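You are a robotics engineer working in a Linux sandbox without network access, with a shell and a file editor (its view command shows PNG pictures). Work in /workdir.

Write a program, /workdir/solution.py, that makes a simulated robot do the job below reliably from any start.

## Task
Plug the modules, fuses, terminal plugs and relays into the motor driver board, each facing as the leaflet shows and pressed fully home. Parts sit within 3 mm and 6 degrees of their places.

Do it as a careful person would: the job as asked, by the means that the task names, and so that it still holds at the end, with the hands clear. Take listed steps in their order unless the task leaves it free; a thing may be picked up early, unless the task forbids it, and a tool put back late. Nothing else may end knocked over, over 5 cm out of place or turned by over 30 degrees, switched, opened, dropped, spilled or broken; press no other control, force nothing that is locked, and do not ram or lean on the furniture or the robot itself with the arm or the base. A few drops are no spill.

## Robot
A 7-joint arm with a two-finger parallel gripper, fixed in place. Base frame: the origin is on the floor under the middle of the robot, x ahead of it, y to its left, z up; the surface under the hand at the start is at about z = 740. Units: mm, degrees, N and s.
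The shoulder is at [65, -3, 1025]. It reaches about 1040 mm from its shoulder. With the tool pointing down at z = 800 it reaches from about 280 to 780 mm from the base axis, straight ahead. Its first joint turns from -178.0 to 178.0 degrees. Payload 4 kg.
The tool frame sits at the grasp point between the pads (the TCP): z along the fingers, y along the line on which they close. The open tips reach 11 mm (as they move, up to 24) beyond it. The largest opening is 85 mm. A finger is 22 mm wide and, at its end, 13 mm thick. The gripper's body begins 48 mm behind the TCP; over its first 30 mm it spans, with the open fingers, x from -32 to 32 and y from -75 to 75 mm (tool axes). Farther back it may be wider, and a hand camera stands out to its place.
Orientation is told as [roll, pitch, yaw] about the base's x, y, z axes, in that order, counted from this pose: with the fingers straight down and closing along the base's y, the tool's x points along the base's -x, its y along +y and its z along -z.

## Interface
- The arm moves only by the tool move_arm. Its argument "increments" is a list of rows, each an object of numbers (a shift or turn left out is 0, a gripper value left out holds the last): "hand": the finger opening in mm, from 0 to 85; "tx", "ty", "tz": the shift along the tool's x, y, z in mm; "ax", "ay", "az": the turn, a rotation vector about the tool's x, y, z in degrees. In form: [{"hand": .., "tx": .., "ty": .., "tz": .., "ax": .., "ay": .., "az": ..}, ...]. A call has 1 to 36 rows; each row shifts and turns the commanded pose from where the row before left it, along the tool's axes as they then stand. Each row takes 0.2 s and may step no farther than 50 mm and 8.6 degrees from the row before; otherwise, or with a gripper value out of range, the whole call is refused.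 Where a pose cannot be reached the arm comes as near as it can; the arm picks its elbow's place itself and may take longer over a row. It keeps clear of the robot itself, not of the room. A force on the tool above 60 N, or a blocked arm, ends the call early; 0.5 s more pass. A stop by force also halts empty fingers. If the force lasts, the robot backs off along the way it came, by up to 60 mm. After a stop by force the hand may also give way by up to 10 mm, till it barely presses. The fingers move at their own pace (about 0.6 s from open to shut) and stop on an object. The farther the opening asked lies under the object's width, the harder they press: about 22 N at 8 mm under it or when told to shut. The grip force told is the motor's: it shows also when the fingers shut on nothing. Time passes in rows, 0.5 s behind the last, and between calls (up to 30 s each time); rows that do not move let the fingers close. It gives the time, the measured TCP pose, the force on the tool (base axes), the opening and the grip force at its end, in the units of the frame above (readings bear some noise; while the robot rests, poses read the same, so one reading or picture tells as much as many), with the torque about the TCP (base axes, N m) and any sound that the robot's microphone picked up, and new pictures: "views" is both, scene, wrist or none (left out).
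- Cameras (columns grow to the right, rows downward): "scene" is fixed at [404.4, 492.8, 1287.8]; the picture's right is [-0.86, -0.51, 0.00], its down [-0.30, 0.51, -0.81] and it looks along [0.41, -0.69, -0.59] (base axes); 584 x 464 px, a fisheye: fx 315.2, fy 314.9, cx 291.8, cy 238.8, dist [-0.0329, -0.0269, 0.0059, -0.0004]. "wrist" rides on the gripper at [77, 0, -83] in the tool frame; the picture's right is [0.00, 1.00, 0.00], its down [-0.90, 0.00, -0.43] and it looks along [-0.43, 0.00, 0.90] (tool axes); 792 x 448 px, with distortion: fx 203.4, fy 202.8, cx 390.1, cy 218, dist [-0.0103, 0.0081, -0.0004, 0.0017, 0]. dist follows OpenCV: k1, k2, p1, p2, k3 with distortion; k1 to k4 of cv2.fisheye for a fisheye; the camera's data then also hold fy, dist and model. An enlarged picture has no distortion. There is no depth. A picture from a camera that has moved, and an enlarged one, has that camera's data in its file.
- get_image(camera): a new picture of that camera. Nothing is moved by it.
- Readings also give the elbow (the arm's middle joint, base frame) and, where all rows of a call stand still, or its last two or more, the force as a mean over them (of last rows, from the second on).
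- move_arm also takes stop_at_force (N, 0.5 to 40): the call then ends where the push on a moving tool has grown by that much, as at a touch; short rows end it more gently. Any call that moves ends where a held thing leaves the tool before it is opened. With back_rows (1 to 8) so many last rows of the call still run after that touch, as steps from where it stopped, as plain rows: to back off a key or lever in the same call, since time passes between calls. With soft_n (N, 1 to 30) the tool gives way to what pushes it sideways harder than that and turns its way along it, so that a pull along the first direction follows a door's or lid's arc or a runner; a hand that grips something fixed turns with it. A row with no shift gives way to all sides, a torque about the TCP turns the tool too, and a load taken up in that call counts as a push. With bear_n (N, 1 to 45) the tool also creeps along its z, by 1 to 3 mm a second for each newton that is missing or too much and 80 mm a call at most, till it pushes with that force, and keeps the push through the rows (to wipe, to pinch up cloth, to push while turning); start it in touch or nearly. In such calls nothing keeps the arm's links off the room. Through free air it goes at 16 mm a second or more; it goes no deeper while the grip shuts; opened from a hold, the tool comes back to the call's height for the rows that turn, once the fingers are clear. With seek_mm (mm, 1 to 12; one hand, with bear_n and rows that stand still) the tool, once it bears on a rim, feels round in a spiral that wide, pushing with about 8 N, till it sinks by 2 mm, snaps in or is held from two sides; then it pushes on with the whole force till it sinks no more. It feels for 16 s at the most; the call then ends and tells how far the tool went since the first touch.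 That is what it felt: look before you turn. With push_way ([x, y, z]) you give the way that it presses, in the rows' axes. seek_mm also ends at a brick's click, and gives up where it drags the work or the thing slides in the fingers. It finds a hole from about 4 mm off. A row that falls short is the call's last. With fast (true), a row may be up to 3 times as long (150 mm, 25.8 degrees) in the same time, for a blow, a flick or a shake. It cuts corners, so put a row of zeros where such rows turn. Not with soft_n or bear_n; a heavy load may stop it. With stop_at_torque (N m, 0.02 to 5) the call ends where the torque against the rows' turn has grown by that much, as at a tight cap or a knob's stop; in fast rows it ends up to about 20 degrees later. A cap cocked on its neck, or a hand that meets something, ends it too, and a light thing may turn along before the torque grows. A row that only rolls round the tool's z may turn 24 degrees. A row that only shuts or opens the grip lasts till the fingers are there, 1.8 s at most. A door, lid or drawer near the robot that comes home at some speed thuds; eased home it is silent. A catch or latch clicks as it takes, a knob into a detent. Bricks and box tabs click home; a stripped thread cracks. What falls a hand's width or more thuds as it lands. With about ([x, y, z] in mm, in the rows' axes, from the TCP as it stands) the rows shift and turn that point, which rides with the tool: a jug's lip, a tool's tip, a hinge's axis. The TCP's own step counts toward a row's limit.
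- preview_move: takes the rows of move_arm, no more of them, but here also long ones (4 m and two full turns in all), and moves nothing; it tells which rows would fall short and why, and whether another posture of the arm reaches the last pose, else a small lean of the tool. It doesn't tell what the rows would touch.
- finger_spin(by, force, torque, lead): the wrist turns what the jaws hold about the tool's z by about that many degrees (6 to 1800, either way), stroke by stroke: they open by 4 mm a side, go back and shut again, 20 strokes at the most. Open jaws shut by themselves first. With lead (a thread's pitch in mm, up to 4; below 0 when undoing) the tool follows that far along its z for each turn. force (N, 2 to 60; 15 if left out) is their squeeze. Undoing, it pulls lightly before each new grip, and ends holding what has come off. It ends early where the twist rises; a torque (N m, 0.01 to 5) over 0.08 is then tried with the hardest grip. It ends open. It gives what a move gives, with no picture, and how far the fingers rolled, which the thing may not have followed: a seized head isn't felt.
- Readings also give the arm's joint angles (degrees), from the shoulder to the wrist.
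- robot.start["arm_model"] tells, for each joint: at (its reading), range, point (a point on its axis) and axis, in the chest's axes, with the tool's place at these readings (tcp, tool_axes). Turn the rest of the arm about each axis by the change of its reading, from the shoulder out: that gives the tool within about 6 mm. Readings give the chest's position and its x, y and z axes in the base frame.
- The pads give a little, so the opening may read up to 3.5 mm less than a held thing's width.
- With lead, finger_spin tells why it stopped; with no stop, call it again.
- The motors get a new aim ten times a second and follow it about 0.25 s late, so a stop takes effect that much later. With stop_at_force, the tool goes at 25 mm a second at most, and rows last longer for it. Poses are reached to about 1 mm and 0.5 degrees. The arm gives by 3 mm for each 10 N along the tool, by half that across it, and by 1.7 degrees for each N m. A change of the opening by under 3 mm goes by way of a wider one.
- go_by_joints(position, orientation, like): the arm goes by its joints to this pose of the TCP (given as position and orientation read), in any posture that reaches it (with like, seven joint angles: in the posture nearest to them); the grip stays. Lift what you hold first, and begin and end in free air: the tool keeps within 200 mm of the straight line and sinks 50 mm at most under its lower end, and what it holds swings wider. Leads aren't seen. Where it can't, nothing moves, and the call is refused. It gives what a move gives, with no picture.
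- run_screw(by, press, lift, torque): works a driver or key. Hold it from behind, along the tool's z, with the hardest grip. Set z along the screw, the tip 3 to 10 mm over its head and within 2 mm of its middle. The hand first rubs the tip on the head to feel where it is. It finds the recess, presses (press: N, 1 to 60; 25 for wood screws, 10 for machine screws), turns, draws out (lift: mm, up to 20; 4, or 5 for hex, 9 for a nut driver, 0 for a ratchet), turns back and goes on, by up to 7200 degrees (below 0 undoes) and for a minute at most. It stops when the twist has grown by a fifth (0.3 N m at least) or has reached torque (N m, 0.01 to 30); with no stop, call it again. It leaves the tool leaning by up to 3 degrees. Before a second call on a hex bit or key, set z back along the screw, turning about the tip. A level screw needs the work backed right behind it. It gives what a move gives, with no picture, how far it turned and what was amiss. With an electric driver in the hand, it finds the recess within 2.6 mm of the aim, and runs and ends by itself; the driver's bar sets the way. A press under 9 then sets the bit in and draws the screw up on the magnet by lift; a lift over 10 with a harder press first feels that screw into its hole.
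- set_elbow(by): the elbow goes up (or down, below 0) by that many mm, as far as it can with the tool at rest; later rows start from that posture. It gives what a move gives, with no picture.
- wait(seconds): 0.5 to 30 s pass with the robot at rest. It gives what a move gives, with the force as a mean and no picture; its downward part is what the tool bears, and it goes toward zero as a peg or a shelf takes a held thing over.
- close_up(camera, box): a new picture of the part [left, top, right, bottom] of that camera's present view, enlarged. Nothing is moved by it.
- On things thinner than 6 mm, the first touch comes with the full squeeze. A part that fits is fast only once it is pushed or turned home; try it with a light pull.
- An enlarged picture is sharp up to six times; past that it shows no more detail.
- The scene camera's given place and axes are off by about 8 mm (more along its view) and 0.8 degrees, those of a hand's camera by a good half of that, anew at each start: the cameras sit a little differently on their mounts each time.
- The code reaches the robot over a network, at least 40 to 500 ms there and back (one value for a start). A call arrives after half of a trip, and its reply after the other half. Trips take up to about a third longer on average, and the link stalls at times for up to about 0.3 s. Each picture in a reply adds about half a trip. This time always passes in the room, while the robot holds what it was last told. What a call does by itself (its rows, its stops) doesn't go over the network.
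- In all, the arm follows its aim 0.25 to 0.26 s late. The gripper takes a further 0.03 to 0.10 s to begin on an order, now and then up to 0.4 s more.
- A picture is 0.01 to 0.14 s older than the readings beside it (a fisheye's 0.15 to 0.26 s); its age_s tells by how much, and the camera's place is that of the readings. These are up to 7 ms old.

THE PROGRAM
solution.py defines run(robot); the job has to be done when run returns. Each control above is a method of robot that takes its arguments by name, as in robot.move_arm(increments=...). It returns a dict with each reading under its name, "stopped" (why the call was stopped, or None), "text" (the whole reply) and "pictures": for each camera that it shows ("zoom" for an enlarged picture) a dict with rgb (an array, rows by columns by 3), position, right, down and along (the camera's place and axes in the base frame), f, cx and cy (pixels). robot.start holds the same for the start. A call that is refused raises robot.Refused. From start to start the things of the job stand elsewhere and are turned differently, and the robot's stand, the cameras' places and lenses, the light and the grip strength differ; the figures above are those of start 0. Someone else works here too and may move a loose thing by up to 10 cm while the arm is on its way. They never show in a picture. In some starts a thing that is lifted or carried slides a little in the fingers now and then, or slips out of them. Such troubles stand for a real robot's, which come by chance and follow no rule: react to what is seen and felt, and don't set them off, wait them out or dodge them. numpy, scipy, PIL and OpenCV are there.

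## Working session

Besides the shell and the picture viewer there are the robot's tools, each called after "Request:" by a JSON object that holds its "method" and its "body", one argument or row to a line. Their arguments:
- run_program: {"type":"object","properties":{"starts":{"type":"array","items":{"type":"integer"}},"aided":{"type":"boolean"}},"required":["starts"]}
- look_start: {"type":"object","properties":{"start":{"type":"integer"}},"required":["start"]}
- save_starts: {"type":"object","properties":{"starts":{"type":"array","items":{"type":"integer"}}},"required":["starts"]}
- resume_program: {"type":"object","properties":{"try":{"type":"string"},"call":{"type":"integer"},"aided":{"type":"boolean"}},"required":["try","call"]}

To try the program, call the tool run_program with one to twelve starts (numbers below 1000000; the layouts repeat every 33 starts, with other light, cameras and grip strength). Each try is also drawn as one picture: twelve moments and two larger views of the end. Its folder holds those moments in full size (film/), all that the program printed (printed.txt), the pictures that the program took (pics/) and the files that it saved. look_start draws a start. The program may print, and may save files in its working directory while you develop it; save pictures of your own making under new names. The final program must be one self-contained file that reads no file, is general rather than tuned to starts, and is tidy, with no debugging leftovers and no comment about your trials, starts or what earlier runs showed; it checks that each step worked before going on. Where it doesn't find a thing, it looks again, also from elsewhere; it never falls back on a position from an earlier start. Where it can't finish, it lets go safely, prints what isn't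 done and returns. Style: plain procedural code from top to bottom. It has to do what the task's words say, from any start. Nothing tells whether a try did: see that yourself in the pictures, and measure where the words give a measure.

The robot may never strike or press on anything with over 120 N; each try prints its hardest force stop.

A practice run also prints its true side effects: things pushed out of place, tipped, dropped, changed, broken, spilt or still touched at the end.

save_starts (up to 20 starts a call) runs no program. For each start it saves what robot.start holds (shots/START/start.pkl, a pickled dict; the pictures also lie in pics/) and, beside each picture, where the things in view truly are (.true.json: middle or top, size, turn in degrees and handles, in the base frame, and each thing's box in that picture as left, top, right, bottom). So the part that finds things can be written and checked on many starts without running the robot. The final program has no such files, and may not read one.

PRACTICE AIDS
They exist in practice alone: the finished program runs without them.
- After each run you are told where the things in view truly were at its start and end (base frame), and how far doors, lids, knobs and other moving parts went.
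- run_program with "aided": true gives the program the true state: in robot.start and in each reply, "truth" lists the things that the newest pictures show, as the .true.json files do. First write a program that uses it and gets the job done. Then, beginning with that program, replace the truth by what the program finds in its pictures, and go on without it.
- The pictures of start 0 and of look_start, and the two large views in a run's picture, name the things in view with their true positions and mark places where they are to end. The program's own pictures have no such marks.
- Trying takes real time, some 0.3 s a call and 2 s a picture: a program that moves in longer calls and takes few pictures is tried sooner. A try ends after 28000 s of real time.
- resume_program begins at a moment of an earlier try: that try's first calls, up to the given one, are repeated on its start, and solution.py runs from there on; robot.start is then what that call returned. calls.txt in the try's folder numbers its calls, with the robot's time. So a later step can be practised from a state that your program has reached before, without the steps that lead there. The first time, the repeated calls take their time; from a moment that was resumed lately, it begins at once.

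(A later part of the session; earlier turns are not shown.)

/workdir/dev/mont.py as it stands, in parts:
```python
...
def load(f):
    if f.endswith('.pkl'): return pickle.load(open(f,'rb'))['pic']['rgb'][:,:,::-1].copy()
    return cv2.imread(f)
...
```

View /workdir/m.png

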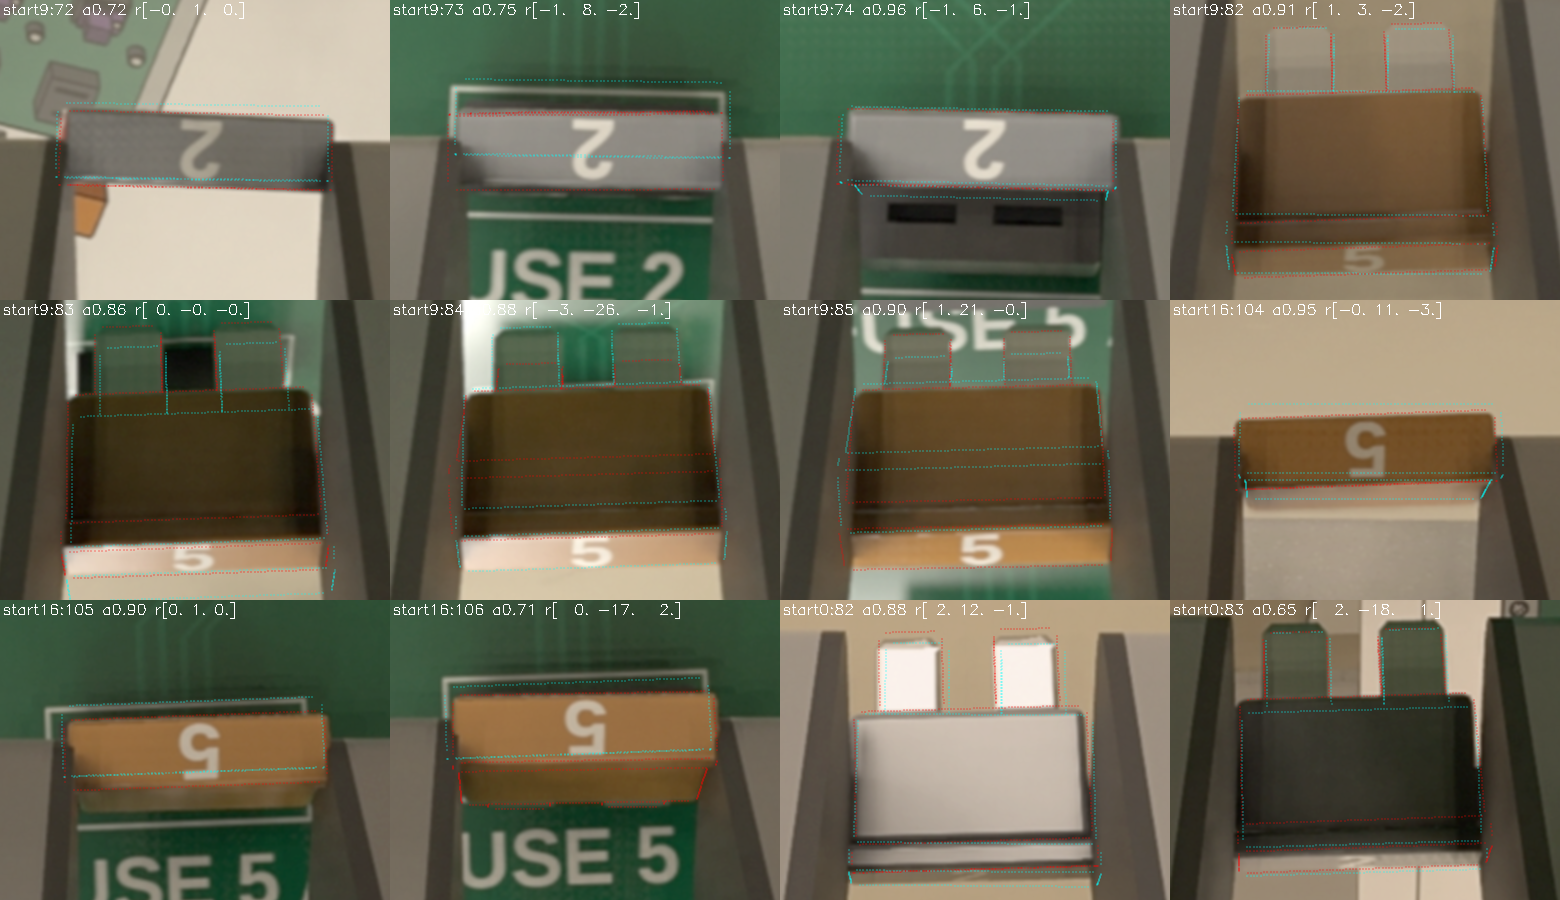

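```bash
cd /workdir; python3 -c "
import json; t=json.load(open('shots/16/pics/000_scene.true.json')); print(t.keys()); print([x for x in t['things'] if 'fuse' in x['name']])"; cat dev/x_truth.py | head -20; ls runs/019_start16/pics | head -5;  ls runs/019_start16/pics | wc -l; du -sh runs; df -h . | tail -1
```

```text
dict_keys(['time_s', 'things'])
[{'name': 'red blade fuse', 'centre': [464.0, 92.0, 744.0], 'size': [19.0, 5.0, 19.0], 'yaw': 97.0, 'tilt': 98, 'foot_top_z': [740.0, 748.0], 'box': [246, 479, 259, 487]}, {'name': 'brown blade fuse', 'centre': [427.0, -331.0, 742.0], 'size': [19.0, 5.0, 19.0], 'yaw': 93.0, 'tilt': 87, 'foot_top_z': [739.0, 745.0]}, {'name': 'grey blade fuse', 'centre': [826.0, 221.0, 742.0], 'size': [19.0, 5.0, 19.0], 'yaw': -57.0, 'tilt': 87, 'foot_top_z': [739.0, 745.0], 'box': [97, 443, 110, 454]}]

TRUTH={(279, 365, 1007): [('plug-in relay', [622.0, 499.0, 761.0]), ('plug-in relay', [408.0, 157.0, 761.0]), ('plug-in relay', [775.0, -301.0, 761.0]), ('stepper driver', [441.0, 103.0, 751.0]), ('stepper driver', [743.0, 451.0, 751.0]), ('wide terminal plug', [535.0, 283.0, 751.0]), ('wide terminal plug', [569.0, -75.0, 754.0]), ('wide terminal plug', [715.0, -222.0, 750.0]), ('display module', [461.0, -81.0, 749.0]), ('processor module', [727.0, 256.0, 747.0]), ('narrow terminal plug', [703.0, 472.0, 750.0]), ('red blade fuse', [673.0, 368.0, 746.0]), ('brown blade fuse', [455.0, 6.0, 742.0]), ('grey blade fuse', [468.0, 241.0, 742.0])], (265, 376, 1069): [('plug-in relay', [767.0, 406.0, 761.0]), ('plug-in relay', [619.0, 556.0, 761.0]), ('plug-in relay', [538.0, -66.0, 765.0]), ('stepper driver', [489.0, 129.0, 751.0]), ('stepper driver', [465.0, 294.0, 751.0]), ('stepper driver', [622.0, -63.0, 755.0]), ('wide terminal plug', [446.0,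 413.0, 750.0]), ('wide terminal plug', [600.0, -311.0, 750.0]), ('wide terminal plug', [422.0, -131.0, 750.0]), ('display module', [562.0, -127.0, 755.0]), ('processor module', [392.0, 309.0, 747.0]), ('narrow terminal plug', [774.0, 284.0, 750.0]), ('red blade fuse', [429.0, 515.0, 742.0]), ('brown blade fuse', [705.0, -249.0, 742.0]), ('grey blade fuse', [640.0, 410.0, 746.0])], (419, 286, 1018): [('plug-in relay', [697.0, 177.0, 761.0]), ('plug-in relay', [676.0, 37.0, 761.0]), ('plug-in relay', [393.0, -17.0, 761.0]), ('stepper driver', [388.0, 197.0, 751.0]), ('stepper driver', [528.0, 441.0, 751.0]), ('stepper driver', [461.0, -376.0, 751.0]), ('wide terminal plug', [591.0, 438.0, 750.0]), ('wide terminal plug', [547.0, -207.0, 754.0]), ('wide terminal plug', [357.0, -142.0, 750.0]), ('display module', [607.0, -171.0, 753.0]), ('processor module', [360.0, 110.0, 747.0]), ('narrow terminal plug', [707.0, 324.0, 750.0]), ('red blade fuse', [546.0, 318.0, 746.0]), ('brown blade fuse', [667.0, -187.0, 742.0]), ('grey blade fuse', [744.0, 301.0, 742.0])], (452, 85, 1049): [('plug-in relay', [725.0, 377.0, 761.0]), ('plug-in relay', [590.0, 247.0, 758.0]), ('plug-in relay', [349.0, -297.0, 761.0]), ('stepper driver', [603.0, 339.0, 755.0]), ('stepper driver', [381.0, -64.0, 751.0]), ('stepper driver', [411.0, -285.0, 751.0]), ('wide terminal plug', [591.0, 294.0, 754.0]), ('wide terminal plug', [677.0, -68.0, 750.0]), ('wide terminal plug', [683.0, 13.0, 750.0]), ('display module', [729.0, -336.0, 749.0]), ('processor module', [680.0, 221.0, 747.0]), ('narrow terminal plug', [504.0, 153.0, 754.0]), ('red blade fuse', [473.0, 236.0, 744.0]), ('brown blade fuse', [644.0, -185.0, 745.0]), ('grey blade fuse', [684.0, 152.0, 742.0])], (522, 152, 984): [('plug-in relay', [497.0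, 367.0, 765.0]), ('plug-in relay', [419.0, 262.0, 761.0]), ('plug-in relay', [691.0, 272.0, 751.0]), ('stepper driver', [792.0, 479.0, 751.0]), ('stepper driver', [380.0, 469.0, 751.0]), ('stepper driver', [699.0, 53.0, 747.0]), ('wide terminal plug', [665.0, 444.0, 750.0]), ('wide terminal plug', [656.0, -128.0, 750.0]), ('display module', [505.0, -187.0, 749.0]), ('processor module', [326.0, 431.0, 747.0]), ('red blade fuse', [429.0, 372.0, 742.0]), ('brown blade fuse', [590.0, -45.0, 746.0]), ('grey blade fuse', [593.0, 440.0, 746.0])], (423, 200, 1064): [('plug-in relay', [734.0, 366.0, 761.0]), ('plug-in relay', [552.0, 252.0, 765.0]), ('plug-in relay', [377.0, 45.0, 761.0]), ('stepper driver', [483.0, 416.0, 755.0]), ('stepper driver', [713.0, 228.0, 751.0]), ('stepper driver', [532.0, -104.0, 751.0]), ('wide terminal plug', [392.0, 178.0, 750.0]), ('wide terminal plug', [438.0, -33.0, 750.0]), ('wide terminal plug', [688.0, -131.0, 750.0]), ('display module', [712.0, 114.0, 749.0]), ('processor module', [692.0, 428.0, 747.0]), ('narrow terminal plug', [448.0, 280.0, 750.0]), ('red blade fuse', [364.0, 276.0, 742.0]), ('brown blade fuse', [476.0, -260.0, 745.0]), ('grey blade fuse', [421.0, 90.0, 742.0])], (168, 406, 992): [('plug-in relay', [490.0, 481.0, 765.0]), ('plug-in relay', [382.0, 161.0, 761.0]), ('plug-in relay', [369.0, 88.0, 761.0]), ('stepper driver', [518.0, 420.0, 755.0]), ('stepper driver', [383.0, 428.0, 751.0]), ('wide terminal plug', [392.0, 229.0, 750.0]), ('wide terminal plug', [640.0, -276.0, 750.0]), ('wide terminal plug', [304.0, -115.0, 750.0]), ('display module', [554.0, -241.0, 749.0]), ('processor module', [768.0, 394.0, 747.0]), ('narrow terminal plug', [588.0, 423.0, 749.0]), ('red blade fuse', [435.0, 327.0, 742.0]), ('brown blade fuse',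 [404.0, -20.0, 742.0]), ('grey blade fuse', [596.0, 466.0, 746.0])], (351, 297, 1015): [('plug-in relay', [702.0, 92.0, 761.0]), ('plug-in relay', [687.0, 14.0, 761.0]), ('plug-in relay', [431.0, -229.0, 761.0]), ('stepper driver', [459.0, 225.0, 747.0]), ('stepper driver', [557.0, 367.0, 751.0]), ('stepper driver', [449.0, -131.0, 747.0]), ('wide terminal plug', [476.0, 181.0, 750.0]), ('wide terminal plug', [590.0, -196.0, 750.0]), ('wide terminal plug', [711.0, -106.0, 750.0]), ('display module', [601.0, -381.0, 749.0]), ('processor module', [711.0, 380.0, 747.0]), ('narrow terminal plug', [556.0, 134.0, 750.0]), ('red blade fuse', [748.0, 241.0, 742.0]), ('brown blade fuse', [499.0, -359.0, 746.0]), ('grey blade fuse', [365.0, -16.0, 742.0])], (275, 369, 1055): [('plug-in relay', [369.0, 191.0, 761.0]), ('plug-in relay', [760.0, 317.0, 761.0]), ('plug-in relay', [602.0, -155.0, 757.0]), ('stepper driver', [745.0, 383.0, 751.0]), ('stepper driver', [478.0, 7.0, 751.0]), ('stepper driver', [462.0, -296.0, 751.0]), ('wide terminal plug', [749.0, 173.0, 750.0]), ('wide terminal plug', [550.0, -408.0, 750.0]), ('wide terminal plug', [435.0, 8.0, 750.0]), ('display module', [742.0, -170.0, 749.0]), ('processor module', [479.0, 369.0, 747.0]), ('narrow terminal plug', [497.0, 307.0, 750.0]), ('red blade fuse', [682.0, 265.0, 746.0]), ('brown blade fuse', [741.0, -315.0, 742.0]), ('grey blade fuse', [591.0, 264.0, 746.0])], (543, 15, 1005): [('plug-in relay', [384.0, 103.0, 761.0]), ('plug-in relay', [348.0, 254.0, 761.0]), ('plug-in relay', [491.0, -181.0, 765.0]), ('stepper driver', [692.0, 383.0, 751.0]), ('stepper driver', [598.0, 390.0, 755.0]), ('stepper driver', [695.0, -220.0, 751.0]), ('wide terminal plug', [605.0, 288.0, 749.0]), ('wide terminal plug', [368.0, -13.0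, 750.0]), ('wide terminal plug', [713.0, -154.0, 750.0]), ('display module', [440.0, 38.0, 749.0]), ('processor module', [454.0, 358.0, 746.0]), ('narrow terminal plug', [456.0, 485.0, 750.0]), ('red blade fuse', [388.0, 505.0, 742.0]), ('brown blade fuse', [694.0, -35.0, 742.0]), ('grey blade fuse', [663.0, 308.0, 742.0])], (179, 394, 1012): [('plug-in relay', [381.0, 282.0, 761.0]), ('plug-in relay', [695.0, 549.0, 761.0]), ('plug-in relay', [698.0, 32.0, 761.0]), ('stepper driver', [480.0, 477.0, 755.0]), ('stepper driver', [452.0, 408.0, 751.0]), ('stepper driver', [785.0, -45.0, 751.0]), ('wide terminal plug', [433.0, 567.0, 750.0]), ('wide terminal plug', [601.0, -234.0, 750.0]), ('wide terminal plug', [554.0, -237.0, 750.0]), ('display module', [679.0, -64.0, 749.0]), ('processor module', [648.0, 347.0, 750.0]), ('narrow terminal plug', [692.0, 203.0, 750.0]), ('red blade fuse', [378.0, 231.0, 742.0]), ('brown blade fuse', [485.0, -135.0, 746.0])], (479, 78, 1092): [('plug-in relay', [521.0, 255.0, 761.0]), ('plug-in relay', [473.0, 172.0, 761.0]), ('plug-in relay', [406.0, -52.0, 761.0]), ('stepper driver', [662.0, 408.0, 751.0]), ('stepper driver', [421.0, 344.0, 751.0]), ('stepper driver', [719.0, -254.0, 747.0]), ('wide terminal plug', [725.0, 85.0, 750.0]), ('wide terminal plug', [866.0, -273.0, 750.0]), ('wide terminal plug', [726.0, -125.0, 750.0]), ('display module', [477.0, -30.0, 749.0]), ('processor module', [443.0, 84.0, 747.0]), ('narrow terminal plug', [516.0, 379.0, 745.0]), ('red blade fuse', [581.0, 370.0, 746.0]), ('brown blade fuse', [459.0, -300.0, 742.0]), ('grey blade fuse', [659.0, 172.0, 751.0])], (482, -252, 1014): [('plug-in relay', [476.0, 256.0, 754.0]), ('plug-in relay', [433.0, -1.0, 761.0]), ('plug-in relay', [680.0, -33.0, 761.0]),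 ('stepper driver', [734.0, 287.0, 751.0]), ('stepper driver', [807.0, 305.0, 751.0]), ('stepper driver', [697.0, -128.0, 751.0]), ('wide terminal plug', [420.0, 76.0, 750.0]), ('wide terminal plug', [523.0, -75.0, 755.0]), ('wide terminal plug', [694.0, 87.0, 750.0]), ('display module', [591.0, -301.0, 749.0]), ('processor module', [395.0, 342.0, 747.0]), ('narrow terminal plug', [427.0, 202.0, 750.0]), ('red blade fuse', [744.0, 371.0, 742.0]), ('brown blade fuse', [649.0, -309.0, 742.0]), ('grey blade fuse', [535.0, 245.0, 744.0])], (508, -73, 1033): [('plug-in relay', [333.0, 233.0, 761.0]), ('plug-in relay', [588.0, 267.0, 765.0]), ('plug-in relay', [452.0, -187.0, 761.0]), ('stepper driver', [692.0, 314.0, 751.0]), ('stepper driver', [808.0, 369.0, 751.0]), ('stepper driver', [714.0, -32.0, 751.0]), ('wide terminal plug', [403.0, 83.0, 750.0]), ('wide terminal plug', [391.0, -45.0, 750.0]), ('wide terminal plug', [550.0, -204.0, 754.0]), ('display module', [604.0, -257.0, 754.0]), ('processor module', [405.0, 5.0, 747.0]), ('narrow terminal plug', [366.0, 69.0, 750.0]), ('red blade fuse', [427.0, 370.0, 742.0]), ('brown blade fuse', [541.0, -302.0, 742.0]), ('grey blade fuse', [439.0, 258.0, 742.0])], (480, 51, 1079): [('plug-in relay', [383.0, 185.0, 761.0]), ('plug-in relay', [516.0, 247.0, 761.0]), ('plug-in relay', [429.0, -154.0, 761.0]), ('stepper driver', [607.0, 181.0, 749.0]), ('stepper driver', [454.0, -114.0, 751.0]), ('wide terminal plug', [656.0, 271.0, 754.0]), ('wide terminal plug', [570.0, -373.0, 750.0]), ('wide terminal plug', [498.0, 63.0, 750.0]), ('display module', [719.0, 18.0, 751.0]), ('processor module', [477.0, 138.0, 747.0]), ('red blade fuse', [701.0, 223.0, 746.0]), ('brown blade fuse', [476.0, 16.0, 742.0]), ('grey blade fuse', [386.0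, 133.0, 742.0])], (459, 33, 1028): [('plug-in relay', [522.0, 280.0, 760.0]), ('plug-in relay', [415.0, 464.0, 761.0]), ('plug-in relay', [694.0, -142.0, 761.0]), ('stepper driver', [420.0, 142.0, 751.0]), ('stepper driver', [677.0, 372.0, 751.0]), ('stepper driver', [707.0, 20.0, 751.0]), ('wide terminal plug', [497.0, 399.0, 755.0]), ('wide terminal plug', [529.0, -139.0, 754.0]), ('wide terminal plug', [706.0, -51.0, 750.0]), ('display module', [620.0, -350.0, 749.0]), ('processor module', [416.0, 292.0, 747.0]), ('narrow terminal plug', [415.0, 370.0, 750.0]), ('red blade fuse', [684.0, 266.0, 742.0]), ('brown blade fuse', [429.0, -333.0, 742.0]), ('grey blade fuse', [722.0, 193.0, 742.0])], (543, 10, 1007): [('plug-in relay', [728.0, 203.0, 761.0]), ('plug-in relay', [420.0, 127.0, 761.0]), ('plug-in relay', [554.0, -200.0, 753.0]), ('stepper driver', [509.0, 335.0, 755.0]), ('stepper driver', [459.0, -3.0, 751.0]), ('stepper driver', [459.0, -224.0, 747.0]), ('wide terminal plug', [526.0, 212.0, 754.0]), ('wide terminal plug', [619.0, -196.0, 750.0]), ('wide terminal plug', [365.0, -63.0, 750.0]), ('display module', [682.0, -288.0, 749.0]), ('processor module', [415.0, -143.0, 747.0]), ('narrow terminal plug', [371.0, 185.0, 750.0]), ('red blade fuse', [464.0, 92.0, 744.0]), ('brown blade fuse', [427.0, -331.0, 742.0]), ('grey blade fuse', [826.0, 221.0, 742.0])], (479, -171, 1006): [('plug-in relay', [738.0, 222.0, 751.0]), ('plug-in relay', [451.0, 262.0, 761.0]), ('plug-in relay', [567.0, -77.0, 765.0]), ('stepper driver', [852.0, 426.0, 751.0]), ('stepper driver', [469.0, -106.0, 751.0]), ('wide terminal plug', [840.0, 314.0, 750.0]), ('wide terminal plug', [622.0, 4.0, 747.0]), ('wide terminal plug', [765.0, -129.0, 750.0]), ('display module', [730.0, -43.0,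 749.0]), ('processor module', [759.0, 336.0, 747.0]), ('narrow terminal plug', [470.0, 472.0, 750.0]), ('red blade fuse', [401.0, 255.0, 742.0]), ('brown blade fuse', [700.0, -124.0, 746.0]), ('grey blade fuse', [588.0, 407.0, 746.0])], (459, 27, 1086): [('plug-in relay', [547.0, 392.0, 761.0]), ('plug-in relay', [846.0, 434.0, 761.0]), ('plug-in relay', [561.0, -264.0, 761.0]), ('stepper driver', [653.0, 281.0, 749.0]), ('stepper driver', [530.0, 464.0, 751.0]), ('stepper driver', [779.0, 105.0, 747.0]), ('wide terminal plug', [507.0, 94.0, 750.0]), ('wide terminal plug', [773.0, 38.0, 750.0]), ('wide terminal plug', [748.0, -96.0, 754.0]), ('display module', [513.0, 159.0, 749.0]), ('processor module', [534.0, 218.0, 747.0]), ('narrow terminal plug', [540.0, 300.0, 750.0]), ('red blade fuse', [765.0, 162.0, 745.0]), ('brown blade fuse', [648.0, -178.0, 746.0]), ('grey blade fuse', [697.0, 349.0, 746.0])], (370, -316, 1064): [('plug-in relay', [634.0, 89.0, 761.0]), ('plug-in relay', [703.0, 165.0, 754.0]), ('plug-in relay', [740.0, -40.0, 761.0]), ('stepper driver', [734.0, 3.0, 750.0]), ('stepper driver', [581.0, 287.0, 755.0]), ('stepper driver', [395.0, -326.0, 751.0]), ('wide terminal plug', [472.0, -51.0, 750.0]), ('wide terminal plug', [744.0, -423.0, 750.0]), ('wide terminal plug', [462.0, -299.0, 750.0]), ('display module', [678.0, -448.0, 749.0]), ('processor module', [772.0, 133.0, 747.0]), ('narrow terminal plug', [474.0, -98.0, 750.0]), ('red blade fuse', [765.0, 211.0, 742.0]), ('brown blade fuse', [470.0, -162.0, 742.0]), ('grey blade fuse', [721.0, 236.0, 742.0])]}
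000_scene.json
000_scene.png
000_wrist.json
000_wrist.png
005_zoom.json
404
3.2G	runs
/dev/vda        252G  4.6G   77G   6% /
```

```bash
cd /workdir; wc -l src/*; ls dev; cat dev/build.sh
```

```text
   232 src/10_models.py
   283 src/20_geometry.py
   479 src/30_vision.py
   221 src/40_motion.py
   434 src/50_find.py
   251 src/60_plan.py
   383 src/70_work.py
  2283 total
ba.py
base.py
build.sh
cal3.pkl
cal3b.pkl
colours.pkl
fit.py
fitboard.py
fitparts.py
fittray.py
geo2.py
geo3.py
geo4.py
kin.py
leaf.py
learn.py
learn2.py
lib.py
mont.py
mos.py
mos2.py
q1.py
q2.py
q3.py
summ.sh
t1.py
t2.py
t3.py
t4.py
t5.py
t6.py
t7.py
t8.py
t9.py
trace.py
x1.py
x2.py
x_common.py
x_ins.py
x_truth.py
x_unw.py
#!/bin/bash
# usage: build.sh [extra files]  -> solution.py
cd /workdir; cat src/*.py "$@" > solution.py; python3 -m py_compile solution.py && echo built $(wc -l < solution.py)
```

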